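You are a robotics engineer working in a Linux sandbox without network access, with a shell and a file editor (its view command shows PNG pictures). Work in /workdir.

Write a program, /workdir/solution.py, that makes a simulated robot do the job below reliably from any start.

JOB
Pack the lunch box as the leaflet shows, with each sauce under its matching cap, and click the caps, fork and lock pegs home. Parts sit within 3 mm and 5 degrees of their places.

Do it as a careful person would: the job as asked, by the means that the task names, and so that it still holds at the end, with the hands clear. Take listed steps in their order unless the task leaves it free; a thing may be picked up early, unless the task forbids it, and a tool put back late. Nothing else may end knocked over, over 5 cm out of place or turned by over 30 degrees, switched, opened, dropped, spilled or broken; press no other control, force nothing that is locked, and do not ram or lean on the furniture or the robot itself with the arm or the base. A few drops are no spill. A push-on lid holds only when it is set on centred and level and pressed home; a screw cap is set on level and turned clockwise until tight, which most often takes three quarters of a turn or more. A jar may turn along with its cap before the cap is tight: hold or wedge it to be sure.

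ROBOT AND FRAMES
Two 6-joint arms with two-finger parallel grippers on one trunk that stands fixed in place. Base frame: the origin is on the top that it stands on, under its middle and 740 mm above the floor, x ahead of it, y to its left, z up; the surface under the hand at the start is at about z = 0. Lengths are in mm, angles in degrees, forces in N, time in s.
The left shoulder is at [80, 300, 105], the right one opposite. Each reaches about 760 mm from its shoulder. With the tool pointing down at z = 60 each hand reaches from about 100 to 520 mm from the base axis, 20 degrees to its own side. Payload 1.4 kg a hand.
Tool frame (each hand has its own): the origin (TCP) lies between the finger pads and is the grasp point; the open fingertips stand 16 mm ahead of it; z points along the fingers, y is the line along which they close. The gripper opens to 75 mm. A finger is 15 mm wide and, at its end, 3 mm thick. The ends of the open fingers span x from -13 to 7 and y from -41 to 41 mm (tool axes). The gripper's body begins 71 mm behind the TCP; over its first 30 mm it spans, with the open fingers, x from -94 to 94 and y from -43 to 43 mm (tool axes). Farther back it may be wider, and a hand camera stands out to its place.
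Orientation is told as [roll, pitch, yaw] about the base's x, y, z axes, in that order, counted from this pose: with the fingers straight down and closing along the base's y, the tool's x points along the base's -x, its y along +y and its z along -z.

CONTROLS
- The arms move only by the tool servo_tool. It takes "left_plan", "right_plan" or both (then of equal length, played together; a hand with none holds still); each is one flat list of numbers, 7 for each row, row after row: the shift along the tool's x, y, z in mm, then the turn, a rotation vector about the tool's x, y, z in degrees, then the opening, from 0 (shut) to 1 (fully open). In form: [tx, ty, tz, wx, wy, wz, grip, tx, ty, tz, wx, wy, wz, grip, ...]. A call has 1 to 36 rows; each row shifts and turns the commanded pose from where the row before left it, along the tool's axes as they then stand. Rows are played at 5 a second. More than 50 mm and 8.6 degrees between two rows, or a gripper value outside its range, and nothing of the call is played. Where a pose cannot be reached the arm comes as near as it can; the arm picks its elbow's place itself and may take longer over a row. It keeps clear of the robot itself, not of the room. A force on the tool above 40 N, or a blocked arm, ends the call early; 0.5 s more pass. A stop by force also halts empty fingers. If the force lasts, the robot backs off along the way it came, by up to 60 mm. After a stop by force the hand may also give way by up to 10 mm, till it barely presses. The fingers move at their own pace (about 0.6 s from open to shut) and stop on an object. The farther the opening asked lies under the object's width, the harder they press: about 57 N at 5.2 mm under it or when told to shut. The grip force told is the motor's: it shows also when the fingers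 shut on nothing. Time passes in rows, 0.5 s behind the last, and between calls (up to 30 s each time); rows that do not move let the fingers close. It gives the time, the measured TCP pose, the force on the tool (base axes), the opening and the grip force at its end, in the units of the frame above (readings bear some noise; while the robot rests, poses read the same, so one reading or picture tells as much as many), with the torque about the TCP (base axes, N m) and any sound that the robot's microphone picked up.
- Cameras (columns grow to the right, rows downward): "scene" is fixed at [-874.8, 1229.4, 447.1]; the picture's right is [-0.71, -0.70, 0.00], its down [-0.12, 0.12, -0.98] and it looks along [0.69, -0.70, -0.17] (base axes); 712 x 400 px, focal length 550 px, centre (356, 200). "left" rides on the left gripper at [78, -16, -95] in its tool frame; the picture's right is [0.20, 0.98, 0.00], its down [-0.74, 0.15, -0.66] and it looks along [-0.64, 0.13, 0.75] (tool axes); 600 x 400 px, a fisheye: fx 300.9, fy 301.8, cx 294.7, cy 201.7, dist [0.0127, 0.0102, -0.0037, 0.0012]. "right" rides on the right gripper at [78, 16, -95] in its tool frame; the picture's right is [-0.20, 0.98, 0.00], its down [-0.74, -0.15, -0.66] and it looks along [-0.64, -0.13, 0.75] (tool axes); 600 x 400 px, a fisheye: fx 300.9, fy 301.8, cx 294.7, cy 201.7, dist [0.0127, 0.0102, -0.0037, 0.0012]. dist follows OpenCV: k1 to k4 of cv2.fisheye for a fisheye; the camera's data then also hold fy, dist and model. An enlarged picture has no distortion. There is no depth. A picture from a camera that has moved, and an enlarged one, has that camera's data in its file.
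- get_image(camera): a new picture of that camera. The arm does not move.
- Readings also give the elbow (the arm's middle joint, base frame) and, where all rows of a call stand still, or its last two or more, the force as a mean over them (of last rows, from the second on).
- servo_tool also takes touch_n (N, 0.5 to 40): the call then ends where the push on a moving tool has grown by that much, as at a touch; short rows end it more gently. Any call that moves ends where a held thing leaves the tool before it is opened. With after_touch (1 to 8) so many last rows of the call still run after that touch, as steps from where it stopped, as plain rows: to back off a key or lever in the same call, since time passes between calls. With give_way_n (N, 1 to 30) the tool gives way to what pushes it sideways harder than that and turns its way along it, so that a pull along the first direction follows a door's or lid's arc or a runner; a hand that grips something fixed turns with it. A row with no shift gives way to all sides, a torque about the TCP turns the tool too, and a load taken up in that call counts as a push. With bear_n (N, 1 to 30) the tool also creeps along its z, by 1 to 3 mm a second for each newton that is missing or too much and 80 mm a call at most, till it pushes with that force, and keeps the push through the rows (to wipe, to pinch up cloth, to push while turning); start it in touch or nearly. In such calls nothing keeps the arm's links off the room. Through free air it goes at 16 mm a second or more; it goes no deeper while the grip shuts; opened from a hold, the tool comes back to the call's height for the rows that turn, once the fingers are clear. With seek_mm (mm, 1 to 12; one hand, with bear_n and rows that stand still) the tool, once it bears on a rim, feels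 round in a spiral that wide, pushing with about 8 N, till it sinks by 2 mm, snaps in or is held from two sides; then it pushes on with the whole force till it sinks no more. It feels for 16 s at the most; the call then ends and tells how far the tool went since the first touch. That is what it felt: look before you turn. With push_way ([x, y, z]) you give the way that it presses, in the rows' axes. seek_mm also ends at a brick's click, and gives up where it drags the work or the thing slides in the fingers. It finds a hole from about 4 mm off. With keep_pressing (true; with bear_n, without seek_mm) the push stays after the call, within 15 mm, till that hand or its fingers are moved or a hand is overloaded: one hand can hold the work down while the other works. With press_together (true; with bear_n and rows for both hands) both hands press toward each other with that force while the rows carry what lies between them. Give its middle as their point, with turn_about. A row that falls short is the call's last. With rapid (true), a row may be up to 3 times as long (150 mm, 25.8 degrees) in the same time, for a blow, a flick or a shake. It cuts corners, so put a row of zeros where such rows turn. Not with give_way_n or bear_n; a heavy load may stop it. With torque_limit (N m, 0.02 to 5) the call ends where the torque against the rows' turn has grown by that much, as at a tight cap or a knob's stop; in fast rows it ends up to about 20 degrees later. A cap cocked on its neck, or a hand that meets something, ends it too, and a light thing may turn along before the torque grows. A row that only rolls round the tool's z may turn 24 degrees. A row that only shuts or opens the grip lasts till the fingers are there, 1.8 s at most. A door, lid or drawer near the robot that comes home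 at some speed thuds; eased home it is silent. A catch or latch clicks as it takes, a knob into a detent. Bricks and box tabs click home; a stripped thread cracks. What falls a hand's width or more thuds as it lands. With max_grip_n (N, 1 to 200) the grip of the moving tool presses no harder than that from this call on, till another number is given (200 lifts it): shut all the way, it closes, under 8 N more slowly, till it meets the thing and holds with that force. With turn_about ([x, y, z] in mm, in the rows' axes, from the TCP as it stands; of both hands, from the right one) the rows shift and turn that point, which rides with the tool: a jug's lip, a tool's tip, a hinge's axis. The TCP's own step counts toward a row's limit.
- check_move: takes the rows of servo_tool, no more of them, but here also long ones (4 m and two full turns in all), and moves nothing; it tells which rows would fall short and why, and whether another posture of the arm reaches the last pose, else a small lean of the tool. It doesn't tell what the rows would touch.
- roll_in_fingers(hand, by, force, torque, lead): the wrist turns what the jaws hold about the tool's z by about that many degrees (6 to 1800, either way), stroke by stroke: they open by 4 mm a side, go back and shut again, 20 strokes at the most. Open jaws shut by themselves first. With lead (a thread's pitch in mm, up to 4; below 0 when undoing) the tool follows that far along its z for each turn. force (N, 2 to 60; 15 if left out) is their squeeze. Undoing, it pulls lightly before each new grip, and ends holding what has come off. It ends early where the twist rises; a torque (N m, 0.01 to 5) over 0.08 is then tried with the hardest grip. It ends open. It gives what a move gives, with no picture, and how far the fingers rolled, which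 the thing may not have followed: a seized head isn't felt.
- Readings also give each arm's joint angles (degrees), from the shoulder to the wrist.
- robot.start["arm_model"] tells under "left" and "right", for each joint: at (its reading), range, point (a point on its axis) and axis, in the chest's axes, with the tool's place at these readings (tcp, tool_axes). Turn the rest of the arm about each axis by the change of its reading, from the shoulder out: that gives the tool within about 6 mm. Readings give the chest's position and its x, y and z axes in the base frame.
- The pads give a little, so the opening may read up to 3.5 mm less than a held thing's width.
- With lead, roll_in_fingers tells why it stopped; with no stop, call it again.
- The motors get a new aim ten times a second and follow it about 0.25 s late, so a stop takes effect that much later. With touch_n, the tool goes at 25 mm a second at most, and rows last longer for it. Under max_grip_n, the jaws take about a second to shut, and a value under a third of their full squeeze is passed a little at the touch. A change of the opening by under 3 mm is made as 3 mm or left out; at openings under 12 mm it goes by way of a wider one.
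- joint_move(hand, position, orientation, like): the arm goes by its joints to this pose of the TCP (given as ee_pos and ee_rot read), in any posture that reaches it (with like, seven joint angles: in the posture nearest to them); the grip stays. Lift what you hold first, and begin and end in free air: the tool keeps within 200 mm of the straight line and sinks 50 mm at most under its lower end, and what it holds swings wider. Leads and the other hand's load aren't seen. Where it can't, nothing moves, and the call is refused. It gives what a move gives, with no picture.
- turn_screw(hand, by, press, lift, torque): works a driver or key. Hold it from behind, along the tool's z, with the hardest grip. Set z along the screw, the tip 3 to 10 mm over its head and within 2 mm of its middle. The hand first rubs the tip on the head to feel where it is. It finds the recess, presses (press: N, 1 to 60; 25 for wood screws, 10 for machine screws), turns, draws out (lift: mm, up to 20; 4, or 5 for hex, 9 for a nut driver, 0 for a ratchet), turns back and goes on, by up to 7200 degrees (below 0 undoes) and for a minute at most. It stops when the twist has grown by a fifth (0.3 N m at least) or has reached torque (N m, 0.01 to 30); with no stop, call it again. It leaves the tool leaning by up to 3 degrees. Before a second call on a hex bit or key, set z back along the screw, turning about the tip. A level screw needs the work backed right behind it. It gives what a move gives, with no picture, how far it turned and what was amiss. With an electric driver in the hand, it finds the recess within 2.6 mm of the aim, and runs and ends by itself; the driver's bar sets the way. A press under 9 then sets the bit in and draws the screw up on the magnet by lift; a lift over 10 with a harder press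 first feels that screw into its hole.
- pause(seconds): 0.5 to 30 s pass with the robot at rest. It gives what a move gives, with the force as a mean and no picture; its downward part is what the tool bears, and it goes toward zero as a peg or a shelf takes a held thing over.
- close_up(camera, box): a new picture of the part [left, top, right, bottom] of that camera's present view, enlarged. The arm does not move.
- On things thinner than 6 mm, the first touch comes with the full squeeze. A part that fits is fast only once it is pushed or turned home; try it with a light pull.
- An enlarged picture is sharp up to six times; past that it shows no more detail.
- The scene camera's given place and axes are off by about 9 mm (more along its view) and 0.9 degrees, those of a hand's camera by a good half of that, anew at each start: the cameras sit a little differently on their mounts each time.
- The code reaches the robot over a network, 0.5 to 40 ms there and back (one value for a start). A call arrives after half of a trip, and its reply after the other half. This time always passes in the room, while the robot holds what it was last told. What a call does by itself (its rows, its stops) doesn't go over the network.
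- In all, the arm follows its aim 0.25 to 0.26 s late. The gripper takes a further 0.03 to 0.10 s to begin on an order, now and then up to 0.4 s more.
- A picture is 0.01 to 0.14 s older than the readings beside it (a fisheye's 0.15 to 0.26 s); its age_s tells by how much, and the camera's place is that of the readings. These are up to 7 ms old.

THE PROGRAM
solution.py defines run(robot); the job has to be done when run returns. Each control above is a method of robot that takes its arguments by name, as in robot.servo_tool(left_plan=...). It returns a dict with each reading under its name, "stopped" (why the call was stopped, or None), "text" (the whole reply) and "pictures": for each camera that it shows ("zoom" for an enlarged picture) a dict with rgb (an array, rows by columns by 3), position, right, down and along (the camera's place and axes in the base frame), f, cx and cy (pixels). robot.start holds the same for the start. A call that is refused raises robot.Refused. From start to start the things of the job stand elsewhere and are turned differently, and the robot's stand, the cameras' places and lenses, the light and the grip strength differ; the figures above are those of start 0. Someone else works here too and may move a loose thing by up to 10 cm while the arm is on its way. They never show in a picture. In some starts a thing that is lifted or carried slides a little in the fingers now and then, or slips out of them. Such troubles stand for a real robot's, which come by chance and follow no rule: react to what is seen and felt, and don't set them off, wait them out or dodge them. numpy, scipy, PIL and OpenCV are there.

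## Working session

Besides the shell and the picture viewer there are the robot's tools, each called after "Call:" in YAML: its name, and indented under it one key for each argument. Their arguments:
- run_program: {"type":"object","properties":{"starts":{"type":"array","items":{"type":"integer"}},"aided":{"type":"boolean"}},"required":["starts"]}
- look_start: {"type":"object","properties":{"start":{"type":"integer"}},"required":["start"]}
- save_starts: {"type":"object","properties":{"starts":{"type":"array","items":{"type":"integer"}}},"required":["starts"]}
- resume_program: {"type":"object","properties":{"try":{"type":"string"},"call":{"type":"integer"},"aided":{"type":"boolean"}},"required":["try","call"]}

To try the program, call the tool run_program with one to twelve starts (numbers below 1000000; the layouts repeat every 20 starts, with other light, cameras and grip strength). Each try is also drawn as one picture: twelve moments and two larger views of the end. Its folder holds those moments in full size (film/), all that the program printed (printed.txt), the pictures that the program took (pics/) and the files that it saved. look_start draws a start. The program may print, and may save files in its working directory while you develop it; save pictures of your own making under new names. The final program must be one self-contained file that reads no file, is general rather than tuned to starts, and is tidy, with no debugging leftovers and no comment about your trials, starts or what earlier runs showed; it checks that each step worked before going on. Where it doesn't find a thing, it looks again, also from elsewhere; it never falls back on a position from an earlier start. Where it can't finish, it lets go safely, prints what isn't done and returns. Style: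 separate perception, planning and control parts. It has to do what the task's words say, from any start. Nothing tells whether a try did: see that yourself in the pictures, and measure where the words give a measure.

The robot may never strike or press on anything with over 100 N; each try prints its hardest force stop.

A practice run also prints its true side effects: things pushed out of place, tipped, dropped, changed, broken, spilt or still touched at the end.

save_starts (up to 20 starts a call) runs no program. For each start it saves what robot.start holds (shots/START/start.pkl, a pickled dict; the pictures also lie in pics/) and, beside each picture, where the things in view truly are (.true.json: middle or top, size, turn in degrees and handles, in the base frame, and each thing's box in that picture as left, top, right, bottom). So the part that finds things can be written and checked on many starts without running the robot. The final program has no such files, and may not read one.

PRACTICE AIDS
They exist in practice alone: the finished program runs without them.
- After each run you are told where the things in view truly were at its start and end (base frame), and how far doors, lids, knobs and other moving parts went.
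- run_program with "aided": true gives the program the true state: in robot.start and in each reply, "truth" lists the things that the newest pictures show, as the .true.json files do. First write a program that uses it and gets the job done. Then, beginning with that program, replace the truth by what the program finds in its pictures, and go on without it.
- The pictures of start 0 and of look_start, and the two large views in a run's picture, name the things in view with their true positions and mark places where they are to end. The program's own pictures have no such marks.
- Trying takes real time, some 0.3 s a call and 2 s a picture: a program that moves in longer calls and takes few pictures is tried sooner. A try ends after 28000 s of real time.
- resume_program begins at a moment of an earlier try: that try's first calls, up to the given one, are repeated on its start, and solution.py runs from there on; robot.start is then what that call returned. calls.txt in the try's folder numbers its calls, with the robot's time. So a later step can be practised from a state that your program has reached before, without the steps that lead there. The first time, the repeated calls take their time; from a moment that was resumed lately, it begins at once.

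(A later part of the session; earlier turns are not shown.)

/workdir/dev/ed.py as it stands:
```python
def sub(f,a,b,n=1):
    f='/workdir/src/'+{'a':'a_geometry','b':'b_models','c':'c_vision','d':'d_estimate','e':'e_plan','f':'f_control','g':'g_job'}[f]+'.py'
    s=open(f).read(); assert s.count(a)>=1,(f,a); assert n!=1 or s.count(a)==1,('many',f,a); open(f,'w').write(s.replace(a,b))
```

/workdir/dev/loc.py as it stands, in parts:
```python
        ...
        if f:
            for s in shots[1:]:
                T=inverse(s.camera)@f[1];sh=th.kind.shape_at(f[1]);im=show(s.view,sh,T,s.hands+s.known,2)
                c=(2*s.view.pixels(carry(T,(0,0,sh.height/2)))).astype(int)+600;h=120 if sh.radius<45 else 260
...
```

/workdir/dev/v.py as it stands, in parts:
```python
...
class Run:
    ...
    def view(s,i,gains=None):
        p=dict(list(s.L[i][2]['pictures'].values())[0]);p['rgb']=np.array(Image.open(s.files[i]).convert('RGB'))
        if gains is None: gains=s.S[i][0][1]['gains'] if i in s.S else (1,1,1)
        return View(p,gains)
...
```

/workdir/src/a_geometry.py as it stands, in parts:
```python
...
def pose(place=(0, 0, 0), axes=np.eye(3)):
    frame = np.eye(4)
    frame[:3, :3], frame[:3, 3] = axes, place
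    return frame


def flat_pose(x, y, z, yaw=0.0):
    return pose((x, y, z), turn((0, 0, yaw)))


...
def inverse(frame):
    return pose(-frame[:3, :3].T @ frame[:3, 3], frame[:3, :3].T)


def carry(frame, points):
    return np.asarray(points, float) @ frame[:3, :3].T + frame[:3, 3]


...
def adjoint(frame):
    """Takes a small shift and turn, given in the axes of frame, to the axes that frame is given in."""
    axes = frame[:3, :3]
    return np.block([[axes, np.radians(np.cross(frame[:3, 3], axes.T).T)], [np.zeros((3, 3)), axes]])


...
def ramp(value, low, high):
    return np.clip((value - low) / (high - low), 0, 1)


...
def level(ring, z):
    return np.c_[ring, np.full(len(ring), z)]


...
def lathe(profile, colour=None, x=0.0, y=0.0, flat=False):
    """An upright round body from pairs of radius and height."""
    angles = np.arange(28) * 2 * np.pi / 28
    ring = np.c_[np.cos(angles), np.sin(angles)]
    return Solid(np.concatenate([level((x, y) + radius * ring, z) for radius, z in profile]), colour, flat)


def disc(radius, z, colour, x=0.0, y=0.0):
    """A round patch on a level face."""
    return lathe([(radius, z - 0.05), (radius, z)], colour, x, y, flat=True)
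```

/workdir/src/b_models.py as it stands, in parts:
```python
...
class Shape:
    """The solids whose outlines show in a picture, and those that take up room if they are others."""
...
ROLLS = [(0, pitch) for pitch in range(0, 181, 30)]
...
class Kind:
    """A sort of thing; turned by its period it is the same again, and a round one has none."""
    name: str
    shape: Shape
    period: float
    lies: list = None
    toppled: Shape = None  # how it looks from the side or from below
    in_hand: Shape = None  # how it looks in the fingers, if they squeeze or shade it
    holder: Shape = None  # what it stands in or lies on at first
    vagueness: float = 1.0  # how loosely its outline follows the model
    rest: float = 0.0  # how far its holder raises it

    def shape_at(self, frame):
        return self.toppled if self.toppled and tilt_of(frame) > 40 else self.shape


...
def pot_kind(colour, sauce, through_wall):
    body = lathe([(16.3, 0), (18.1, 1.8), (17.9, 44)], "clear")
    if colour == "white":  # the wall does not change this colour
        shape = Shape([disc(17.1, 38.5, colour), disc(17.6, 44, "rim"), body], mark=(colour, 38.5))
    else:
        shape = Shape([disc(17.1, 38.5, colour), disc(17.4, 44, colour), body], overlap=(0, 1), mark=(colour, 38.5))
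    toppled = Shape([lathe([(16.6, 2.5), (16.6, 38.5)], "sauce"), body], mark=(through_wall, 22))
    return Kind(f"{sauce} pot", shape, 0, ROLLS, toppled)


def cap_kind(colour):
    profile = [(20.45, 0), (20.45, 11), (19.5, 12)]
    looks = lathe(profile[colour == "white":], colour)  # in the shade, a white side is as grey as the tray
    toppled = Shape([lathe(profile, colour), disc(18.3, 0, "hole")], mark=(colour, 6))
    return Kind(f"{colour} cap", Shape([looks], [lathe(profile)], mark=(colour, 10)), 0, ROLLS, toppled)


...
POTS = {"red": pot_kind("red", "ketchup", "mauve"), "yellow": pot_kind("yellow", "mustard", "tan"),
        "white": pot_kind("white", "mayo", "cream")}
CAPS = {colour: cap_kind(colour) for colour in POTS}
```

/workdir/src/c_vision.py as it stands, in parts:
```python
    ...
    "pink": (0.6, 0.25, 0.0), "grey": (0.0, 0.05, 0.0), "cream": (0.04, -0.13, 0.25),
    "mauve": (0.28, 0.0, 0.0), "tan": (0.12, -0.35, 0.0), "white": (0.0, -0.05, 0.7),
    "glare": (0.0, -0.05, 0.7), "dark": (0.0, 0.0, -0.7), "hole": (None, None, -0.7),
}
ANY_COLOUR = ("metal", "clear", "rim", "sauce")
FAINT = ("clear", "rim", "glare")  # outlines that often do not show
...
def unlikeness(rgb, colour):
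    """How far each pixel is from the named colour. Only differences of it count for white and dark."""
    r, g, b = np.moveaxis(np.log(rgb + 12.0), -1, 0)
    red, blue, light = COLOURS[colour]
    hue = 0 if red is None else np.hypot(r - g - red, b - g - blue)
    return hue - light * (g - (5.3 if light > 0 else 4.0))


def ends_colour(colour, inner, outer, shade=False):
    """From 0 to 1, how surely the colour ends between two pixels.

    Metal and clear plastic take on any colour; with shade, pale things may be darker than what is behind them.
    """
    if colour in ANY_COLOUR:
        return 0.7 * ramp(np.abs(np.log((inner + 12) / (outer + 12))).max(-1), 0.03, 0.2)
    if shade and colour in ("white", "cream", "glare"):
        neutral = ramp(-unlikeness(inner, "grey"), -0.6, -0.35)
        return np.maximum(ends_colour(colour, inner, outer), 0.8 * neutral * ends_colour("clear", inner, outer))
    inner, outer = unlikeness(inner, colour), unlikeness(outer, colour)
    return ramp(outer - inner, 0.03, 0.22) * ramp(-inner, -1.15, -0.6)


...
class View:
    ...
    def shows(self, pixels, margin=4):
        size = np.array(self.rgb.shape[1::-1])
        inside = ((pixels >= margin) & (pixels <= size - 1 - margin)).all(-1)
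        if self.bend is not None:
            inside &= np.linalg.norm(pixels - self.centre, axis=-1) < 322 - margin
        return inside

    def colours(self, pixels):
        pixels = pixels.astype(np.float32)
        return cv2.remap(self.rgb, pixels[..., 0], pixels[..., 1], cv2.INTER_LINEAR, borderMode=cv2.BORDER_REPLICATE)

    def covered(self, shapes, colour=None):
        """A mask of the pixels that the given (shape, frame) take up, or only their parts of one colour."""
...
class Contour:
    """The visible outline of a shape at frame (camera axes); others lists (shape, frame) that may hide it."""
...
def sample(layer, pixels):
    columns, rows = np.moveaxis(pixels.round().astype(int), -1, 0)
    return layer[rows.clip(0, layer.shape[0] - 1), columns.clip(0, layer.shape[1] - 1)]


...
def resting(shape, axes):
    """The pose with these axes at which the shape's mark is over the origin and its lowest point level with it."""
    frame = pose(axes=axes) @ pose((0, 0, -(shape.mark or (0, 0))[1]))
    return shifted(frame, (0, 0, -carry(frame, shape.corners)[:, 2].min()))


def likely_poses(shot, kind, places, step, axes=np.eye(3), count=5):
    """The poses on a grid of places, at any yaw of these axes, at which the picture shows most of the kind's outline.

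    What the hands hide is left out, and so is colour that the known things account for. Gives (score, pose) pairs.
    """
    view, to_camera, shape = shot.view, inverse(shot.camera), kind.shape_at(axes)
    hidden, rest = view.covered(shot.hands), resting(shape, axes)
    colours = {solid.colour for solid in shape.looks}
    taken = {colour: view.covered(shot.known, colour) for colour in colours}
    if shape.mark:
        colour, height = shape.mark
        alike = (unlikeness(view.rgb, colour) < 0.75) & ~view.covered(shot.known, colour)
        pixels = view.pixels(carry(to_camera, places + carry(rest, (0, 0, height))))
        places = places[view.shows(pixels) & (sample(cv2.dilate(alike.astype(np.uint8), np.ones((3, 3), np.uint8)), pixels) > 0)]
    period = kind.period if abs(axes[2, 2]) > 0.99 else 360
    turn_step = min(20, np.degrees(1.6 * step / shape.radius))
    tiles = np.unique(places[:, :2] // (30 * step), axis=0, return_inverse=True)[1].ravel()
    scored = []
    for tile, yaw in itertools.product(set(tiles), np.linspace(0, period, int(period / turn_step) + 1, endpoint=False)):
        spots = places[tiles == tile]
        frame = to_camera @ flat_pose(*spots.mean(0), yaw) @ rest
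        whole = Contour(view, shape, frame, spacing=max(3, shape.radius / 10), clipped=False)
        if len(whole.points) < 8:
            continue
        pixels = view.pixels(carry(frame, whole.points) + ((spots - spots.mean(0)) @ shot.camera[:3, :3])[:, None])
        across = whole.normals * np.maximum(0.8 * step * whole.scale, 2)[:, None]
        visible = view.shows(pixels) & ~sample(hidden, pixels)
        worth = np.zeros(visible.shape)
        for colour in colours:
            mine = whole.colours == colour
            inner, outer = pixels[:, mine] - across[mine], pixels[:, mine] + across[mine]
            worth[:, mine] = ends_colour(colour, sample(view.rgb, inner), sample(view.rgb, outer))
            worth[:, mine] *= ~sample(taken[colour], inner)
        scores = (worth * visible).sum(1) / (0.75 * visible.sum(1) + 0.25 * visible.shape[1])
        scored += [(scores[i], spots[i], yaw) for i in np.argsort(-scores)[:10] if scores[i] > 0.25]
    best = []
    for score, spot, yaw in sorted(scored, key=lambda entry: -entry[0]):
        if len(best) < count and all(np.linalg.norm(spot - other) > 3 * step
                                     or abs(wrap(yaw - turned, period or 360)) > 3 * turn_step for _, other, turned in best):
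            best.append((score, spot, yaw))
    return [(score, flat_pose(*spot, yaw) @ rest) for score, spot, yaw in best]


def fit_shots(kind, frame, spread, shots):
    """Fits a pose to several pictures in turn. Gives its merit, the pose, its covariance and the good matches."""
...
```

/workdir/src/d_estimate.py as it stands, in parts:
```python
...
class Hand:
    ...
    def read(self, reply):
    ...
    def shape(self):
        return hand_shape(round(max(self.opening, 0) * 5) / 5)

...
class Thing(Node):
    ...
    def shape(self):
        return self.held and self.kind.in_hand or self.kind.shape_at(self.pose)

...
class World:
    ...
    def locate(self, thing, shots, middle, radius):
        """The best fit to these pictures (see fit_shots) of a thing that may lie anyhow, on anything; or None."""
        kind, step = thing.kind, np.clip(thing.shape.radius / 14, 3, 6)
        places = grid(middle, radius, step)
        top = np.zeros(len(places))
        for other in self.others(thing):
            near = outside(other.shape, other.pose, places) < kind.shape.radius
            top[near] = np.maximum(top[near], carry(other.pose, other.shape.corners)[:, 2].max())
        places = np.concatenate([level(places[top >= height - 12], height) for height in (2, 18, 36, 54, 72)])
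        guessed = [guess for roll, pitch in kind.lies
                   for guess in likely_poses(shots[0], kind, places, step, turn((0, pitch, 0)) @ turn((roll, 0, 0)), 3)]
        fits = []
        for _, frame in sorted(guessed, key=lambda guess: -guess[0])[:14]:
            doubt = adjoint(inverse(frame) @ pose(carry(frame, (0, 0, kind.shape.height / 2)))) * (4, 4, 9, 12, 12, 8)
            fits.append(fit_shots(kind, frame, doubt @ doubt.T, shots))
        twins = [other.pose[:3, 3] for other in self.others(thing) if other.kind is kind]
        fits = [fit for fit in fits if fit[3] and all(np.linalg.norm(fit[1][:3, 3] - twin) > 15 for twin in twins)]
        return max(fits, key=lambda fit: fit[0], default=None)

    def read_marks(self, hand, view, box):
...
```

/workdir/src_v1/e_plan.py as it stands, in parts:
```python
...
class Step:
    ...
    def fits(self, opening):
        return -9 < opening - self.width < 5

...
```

View /workdir/pics/m.png

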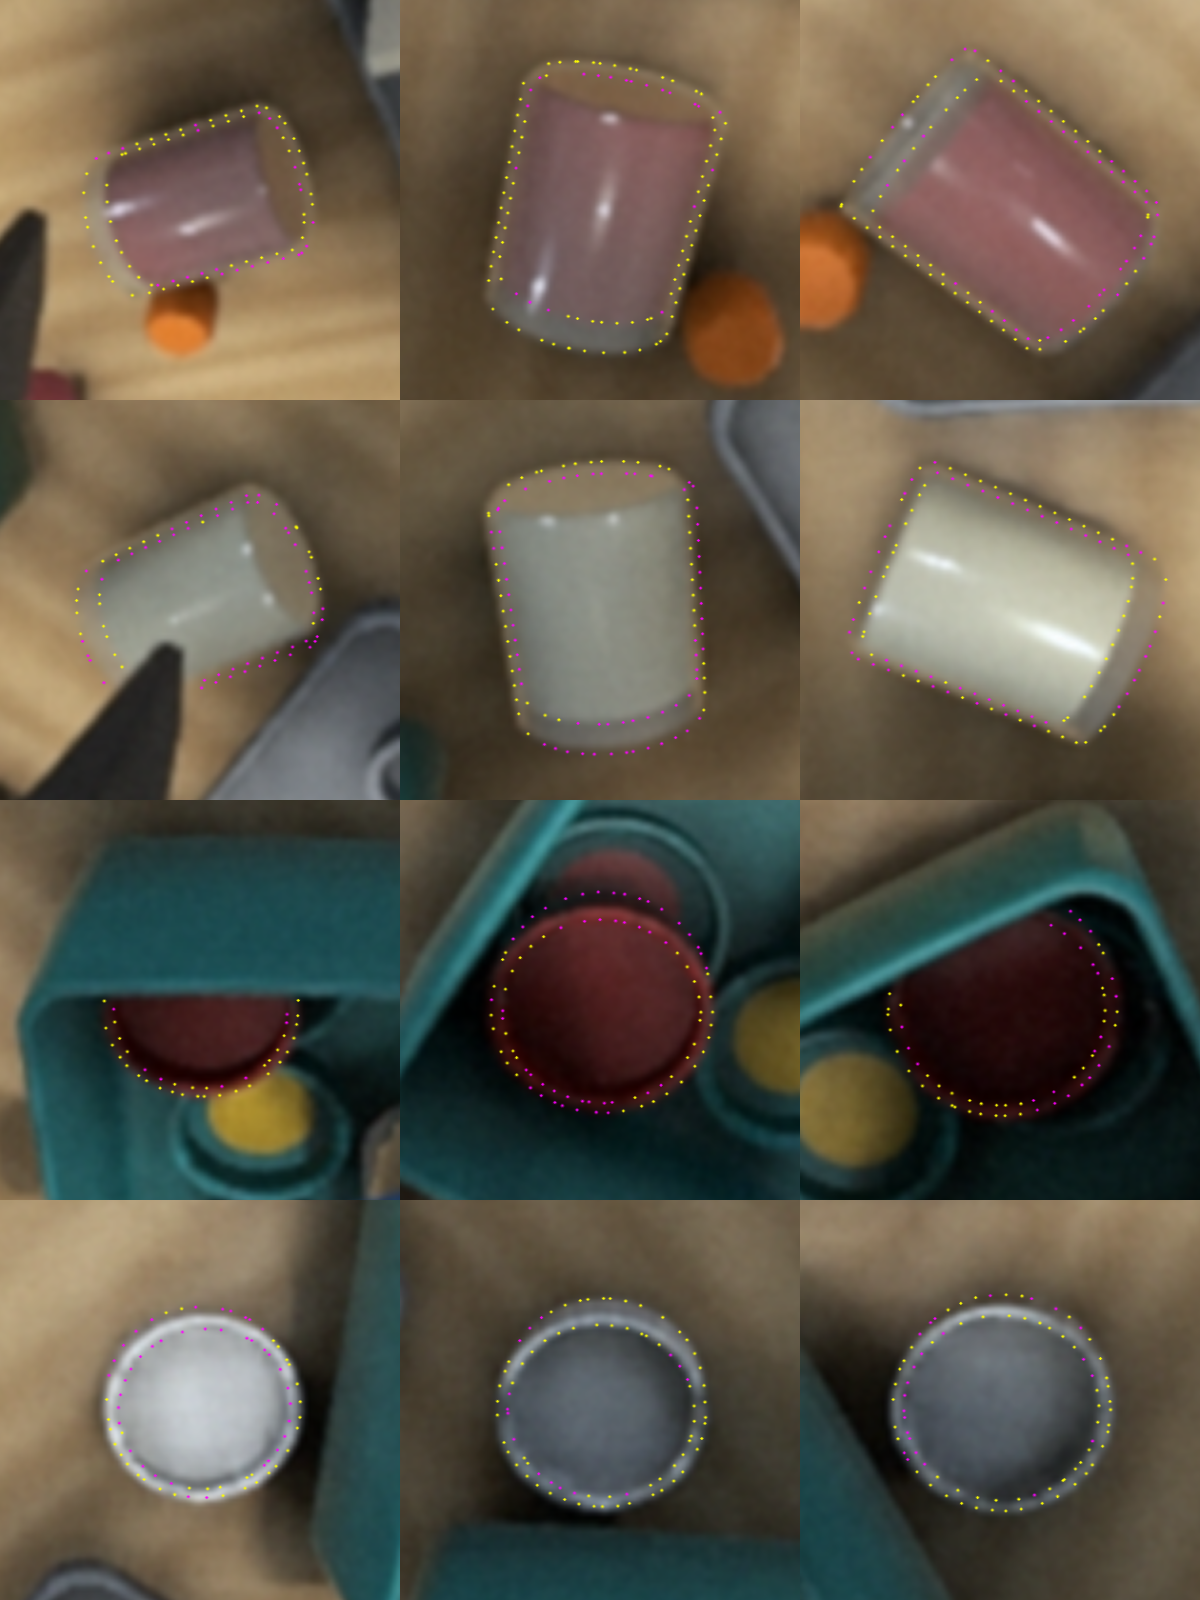

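```bash
cd /workdir/dev && python3 - <<'E'
from ed import sub
sub('b','''    toppled = Shape([lathe([(16.6, 2.5), (16.6, 38.5)], "sauce"), body], mark=(through_wall, 22))
''','''    sauce_body = lathe([(17.1, 2), (17.1, 38.5)], through_wall)
    toppled = Shape([sauce_body, disc(17.9, 44, "rim"), disc(17.1, 1.5, "rim")], [sauce_body, body], mark=(through_wall, 22))
''')
sub('b','pot_kind("white", "mayo", "cream")','pot_kind("white", "mayo", "milky")')
sub('b','''    toppled = Shape([lathe(profile, colour), disc(18.3, 0, "hole")], mark=(colour, 6))
    return Kind(f"{colour} cap", Shape([looks], [lathe(profile)], mark=(colour, 10)), 0, ROLLS, toppled)''',
'''    toppled = Shape([lathe(profile, colour)], mark=(colour, 6))
    return Kind(f"{colour} cap", Shape([looks], [lathe(profile)], mark=(colour, 10)), 0, ROLLS[:4], toppled, hollow=True)''')
sub('b','''    rest: float = 0.0  # how far its holder raises it
''','''    rest: float = 0.0  # how far its holder raises it
    hollow: bool = False  # whether only a rim tells its underside from its top
''')
sub('c','''    "mauve": (0.28, 0.0, 0.0), "tan": (0.12, -0.35, 0.0), "white": (0.0, -0.05, 0.7),
    "glare": (0.0, -0.05, 0.7), "dark": (0.0, 0.0, -0.7), "hole": (None, None, -0.7),
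}
ANY_COLOUR = ("metal", "clear", "rim", "sauce")''','''    "mauve": (0.33, 0.0, 0.0), "tan": (0.12, -0.42, 0.0), "milky": (-0.01, -0.08, 0.0),
    "white": (0.0, -0.05, 0.7), "glare": (0.0, -0.05, 0.7), "dark": (0.0, 0.0, -0.7), "hole": (None, None, -0.7),
}
ANY_COLOUR = ("metal", "clear", "rim")
VEILED = {"mauve": "red", "tan": "yellow", "milky": "milky"}  # sauces seen through a pot's wall, and as they are''')
sub('c','''    if shade and colour in ("white", "cream", "glare"):''','''    if colour in VEILED:
        alike = ramp(-np.minimum(unlikeness(inner, colour), 0.5 * unlikeness(inner, VEILED[colour]) + 0.1), -0.3, -0.18)
        return alike * ends_colour("clear", inner, outer) / 0.7
    if shade and colour in ("white", "cream", "glare"):''')
s=open('/workdir/src/c_vision.py').read()
i=s.index('    hidden, rest = view.covered(shot.hands)');j=s.index('    best = []\n    for score')
s=s[:i]+'''    hidden, rest = view.covered(shot.hands), resting(shape, axes)
    taken = {solid.colour: view.covered(shot.known, solid.colour) for solid in shape.looks}
    if shape.mark:
        colour, height = shape.mark
        alike = (unlikeness(view.rgb, colour) < (0.3 if colour in VEILED else 0.75)) & ~view.covered(shot.known, colour)
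        pixels = view.pixels(carry(to_camera, places + carry(rest, (0, 0, height))))
        places = places[view.shows(pixels) & (sample(cv2.dilate(alike.astype(np.uint8), np.ones((3, 3), np.uint8)), pixels) > 0)]

    def scores_of(contour, frame, shifts, which):
        pixels = view.pixels(carry(frame, contour.points[which]) + (shifts @ shot.camera[:3, :3])[:, None])
        across = (contour.normals * np.maximum(0.8 * step * contour.scale, 2)[:, None])[which]
        visible, worth = view.shows(pixels) & ~sample(hidden, pixels), np.zeros(pixels.shape[:2])
        for colour in set(contour.colours[which]):
            mine = contour.colours[which] == colour
            inner, outer = pixels[:, mine] - across[mine], pixels[:, mine] + across[mine]
            worth[:, mine] = ends_colour(colour, sample(view.rgb, inner), sample(view.rgb, outer)) * ~sample(taken[colour], inner)
        needed = np.where(np.isin(contour.colours[which], FAINT), 0.25, 1.0)
        return (worth * visible) @ needed / (0.75 * visible @ needed + 0.25 * needed.sum())

    period = kind.period if abs(axes[2, 2]) > 0.99 else 360
    turn_step = min(20, np.degrees(1.6 * step / shape.radius))
    tiles = np.unique(places[:, :2] // (30 * step), axis=0, return_inverse=True)[1].ravel()
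    scored = []
    for tile, yaw in itertools.product(set(tiles), np.linspace(0, period, int(period / turn_step) + 1, endpoint=False)):
        spots = places[tiles == tile]
        middle = spots.mean(0)
        frame = to_camera @ flat_pose(*middle, yaw) @ rest
        contour = Contour(view, shape, frame, spacing=max(3, shape.radius / 10), clipped=False)
        if len(contour.points) < 8:
            continue
        few = np.nonzero(~np.isin(contour.colours, FAINT))[0]
        spots = spots[np.argsort(-scores_of(contour, frame, spots - middle, few[::len(few) // 16 + 1]))[:60]]
        scores = scores_of(contour, frame, spots - middle, slice(None))
        scored += [(scores[i], spots[i], yaw) for i in np.argsort(-scores)[:10] if scores[i] > 0.25]
'''+s[j:]
s+='''

def shows_rim(shape, frame, shots):
    """Whether the upper face of a round thing is darker inside than at its edge, as a hollow is."""
    angles = np.linspace(0, 2 * np.pi, 36, endpoint=False)
    ring = np.c_[np.cos(angles), np.sin(angles)]
    steps = []
    for shot in shots:
        rings = np.array([level(ring * (shape.radius - inset), shape.height) for inset in np.arange(0, 5.1, 0.5)])
        pixels = shot.view.pixels(carry(inverse(shot.camera) @ frame, rings))
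        light = np.log(shot.view.colours(pixels).max(-1) + 12)
        clear = (shot.view.shows(pixels) & ~sample(shot.view.covered(shot.hands), pixels)).all(0)
        steps += list((light[1:4].max(0) - light[5:9].min(0))[clear])
    return np.median(steps)
'''
open('/workdir/src/c_vision.py','w').write(s)
sub('d','''        for _, frame in sorted(guessed, key=lambda guess: -guess[0])[:14]:
            doubt = adjoint(inverse(frame) @ pose(carry(frame, (0, 0, kind.shape.height / 2)))) * (4, 4, 9, 12, 12, 8)
            fits.append(fit_shots(kind, frame, doubt @ doubt.T, shots))
''','''        for _, frame in sorted(guessed, key=lambda guess: -guess[0])[:14]:
            square = np.abs(frame[2, :3]).max() > 0.99
            for tilt, favour in [(12, 0), (1, 4 * kind.shape.radius ** 0.5 * len(shots))][:1 + int(square)]:
                doubt = adjoint(inverse(frame) @ pose(carry(frame, (0, 0, kind.shape.height / 2)))) * (4, 4, 9, tilt, tilt, 8)
                merit, *fit = fit_shots(kind, frame, doubt @ doubt.T, shots)
                fits.append((merit + favour, *fit))
''')
sub('d','kind, step = thing.kind, np.clip(thing.shape.radius / 14, 3, 6)','kind, step = thing.kind, np.clip(thing.kind.shape.radius / 9, 3, 6)')
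s=open('loc.py').read()
s=s.replace("        if f:\n            for s in shots[1:]:","        if f and th.kind.hollow: print('   rim',[round(float(shows_rim(th.kind.shape,f[1],[s])),2) for s in shots])\n        if f:\n            for s in shots[1:]:")
open('loc.py','w').write(s)
E
OMP_NUM_THREADS=1 python3 loc.py 024_start2
```

```text
lock peg 4.2s m 50 [(0.9)] d [ 5. -1.  2.] tilt 58/0 || 2.2s m 151 [(0.82), (0.95), (0.94)] d [-1.  2.  0.] tilt 1/0
lock peg 4.8s m 59 [(1.0)] d [ 1. -0.  7.] tilt 61/1 || 1.9s m 159 [(0.91), (0.95), (0.92)] d [-0.  2. -1.] tilt 0/1
shaker 7.1s m 169 [(1.0)] d [ 1.  2. -2.] tilt 91/90 || 1.9s m 422 [(0.97), (0.85), (0.98)] d [-0.  3. -1.] tilt 90/90
ketchup pot 4.7s m 61 [(0.76)] d [-6.  6.  7.] tilt 90/90 || 2.1s m 189 [(0.92), (0.6), (0.79)] d [-3.  4.  2.] tilt 89/90
mustard pot 9.7s m 39 [(0.78)] d [-3.  9.  8.] tilt 4/0 || 2.7s m 114 [(0.89), (0.73)] d [ 0.  3. -0.] tilt 0/0
mayo pot 12.5s m 149 [(0.96)] d [-6.  2.  8.] tilt 91/90 || 2.7s m 382 [(0.89), (0.9), (0.93)] d [-5.  2.  5.] tilt 90/90
short divider 20.3s m 217 [(0.96)] d [-3.  3.  4.] tilt 69/68 || 8.2s m 631 [(0.91), (0.97), (0.95)] d [-3.  3.  4.] tilt 69/68
long divider 19.8s m 381 [(0.92)] d [-1.  2.  1.] tilt 94/94 || 4.6s m 842 [(0.91), (0.9), (0.91)] d [-1.  2.  0.] tilt 93/94
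wrap 1.1s m 335 [(0.92)] d [0. 2. 1.] tilt 22/40 || 2.0s m 879 [(0.92), (0.85), (0.92)] d [-0.  3.  0.] tilt 23/40
ice pack 9.4s m 163 [(0.83)] d [-1.  2. -1.] tilt 8/9 || 3.8s m 654 [(0.89), (0.98), (0.82)] d [-1.  2. -1.] tilt 8/9
red cap 1.3s m 76 [(1.0)] d [ 2.  4. -4.] tilt 1/180 || 2.0s m 167 [(0.94), (0.95), (0.88)] d [0. 2. 1.] tilt 13/180
   rim [0.11, -0.01, 0.1]
yellow cap 1.2s m 111 [(1.0)] d [-0.  3. -1.] tilt 24/26 || 1.4s m 320 [(0.96), (1.0), (0.97)] d [-1.  3. -0.] tilt 26/26
   rim [-0.04, -0.02, -0.03]
white cap 3.8s m 143 [(1.0)] d [-2.  2.  3.] tilt 0/180 || 1.4s m 410 [(0.98), (0.98), (1.0)] d [-1.  2.  1.] tilt 1/180
   rim [0.22, 0.39, 0.37]
fork 8.1s m 73 [(0.78)] d [-3.  0.  3.] tilt 36/180 || 2.3s m 33 [(0.86), (0.55)] d [-1.  2.  1.] tilt 3/180/workdir/src/c_vision.py:299: RuntimeWarning: invalid value encountered in divide
  return (worth * visible) @ needed / (0.75 * visible @ needed + 0.25 * needed.sum())
```

```bash
cd /workdir; ls; wc -l src/*; cat build.sh; cat dev/r.py; ls dev runs
```

```text
__pycache__
build.sh
dev
pics
runs
shots
solution.py
src
src_v1
start0
  190 src/a_geometry.py
  248 src/b_models.py
  349 src/c_vision.py
  307 src/d_estimate.py
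  313 src/e_plan.py
  109 src/f_control.py
  357 src/g_job.py
 1873 total
#!/bin/bash
# build.sh [final] | build.sh [settings file] [post file]
cd /workdir
cat src/[a-z]_*.py > solution.py
if [ "$1" != final ]; then [ -n "$1" ] && cat "$1" >> solution.py; cat dev/record.py >> solution.py; [ -n "$2" ] && cat "$2" >> solution.py; fi
python3 -m py_compile solution.py && wc -l solution.py
VERBOSE=0
RESUME='/workdir/runs/023_start2/ck0.pkl'
SEED=1
ORDER=[13,14,10,4,5,6,3,2,1,0,7,8,9,12]
SPOTS={13:(360,110),14:(215,30),10:(400,40),4:(330,170),5:(200,-20),6:(170,170),3:(250,230),2:(330,20),1:(250,290),0:(230,30),7:(200,-50),8:(330,-120),9:(170,-170),12:(380,-80)}
dev:
base.py
col.py
core.py
d1.py
d2.py
d3.py
d4.py
e.py
ed.py
et.py
f1.py
fd.pkl
g1.py
g2.py
g3.py
g4.py
g5.py
g6.py
g7.py
g7b.py
geo.py
h.py
hs.py
k1.py
k10.py
k2.pkl
k2.py
k3.py
k4.py
k5.py
k6.py
k7.py
k8.py
k9.py
kin0.py
lens.py
lib.py
loc.py
loc2.py
mont.py
p1.py
r.py
record.py
s1.py
s2.py
s3.py
s4.py
sc.py
shots.py
sl.py
t1.py
t2.py
tr.py
tt.py
v.py
x1.py
x_drop.py
x_hand.py
x_probe.py
x_stiff.py
z.py
z0.py

runs:
002_start1
003_start4
004_start4
005_start4
006_start4
007_start4
008_start15
009_start4
011_start13
011_start16
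011_start4
012_start0
013_start0
014_start0
015_start0
016_start0
017_start0
018_start0
019_start0
020_start1
021_start1
022_start1
023_start2
023_start3
023_start4
023_start5
024_start2
025_start2
```

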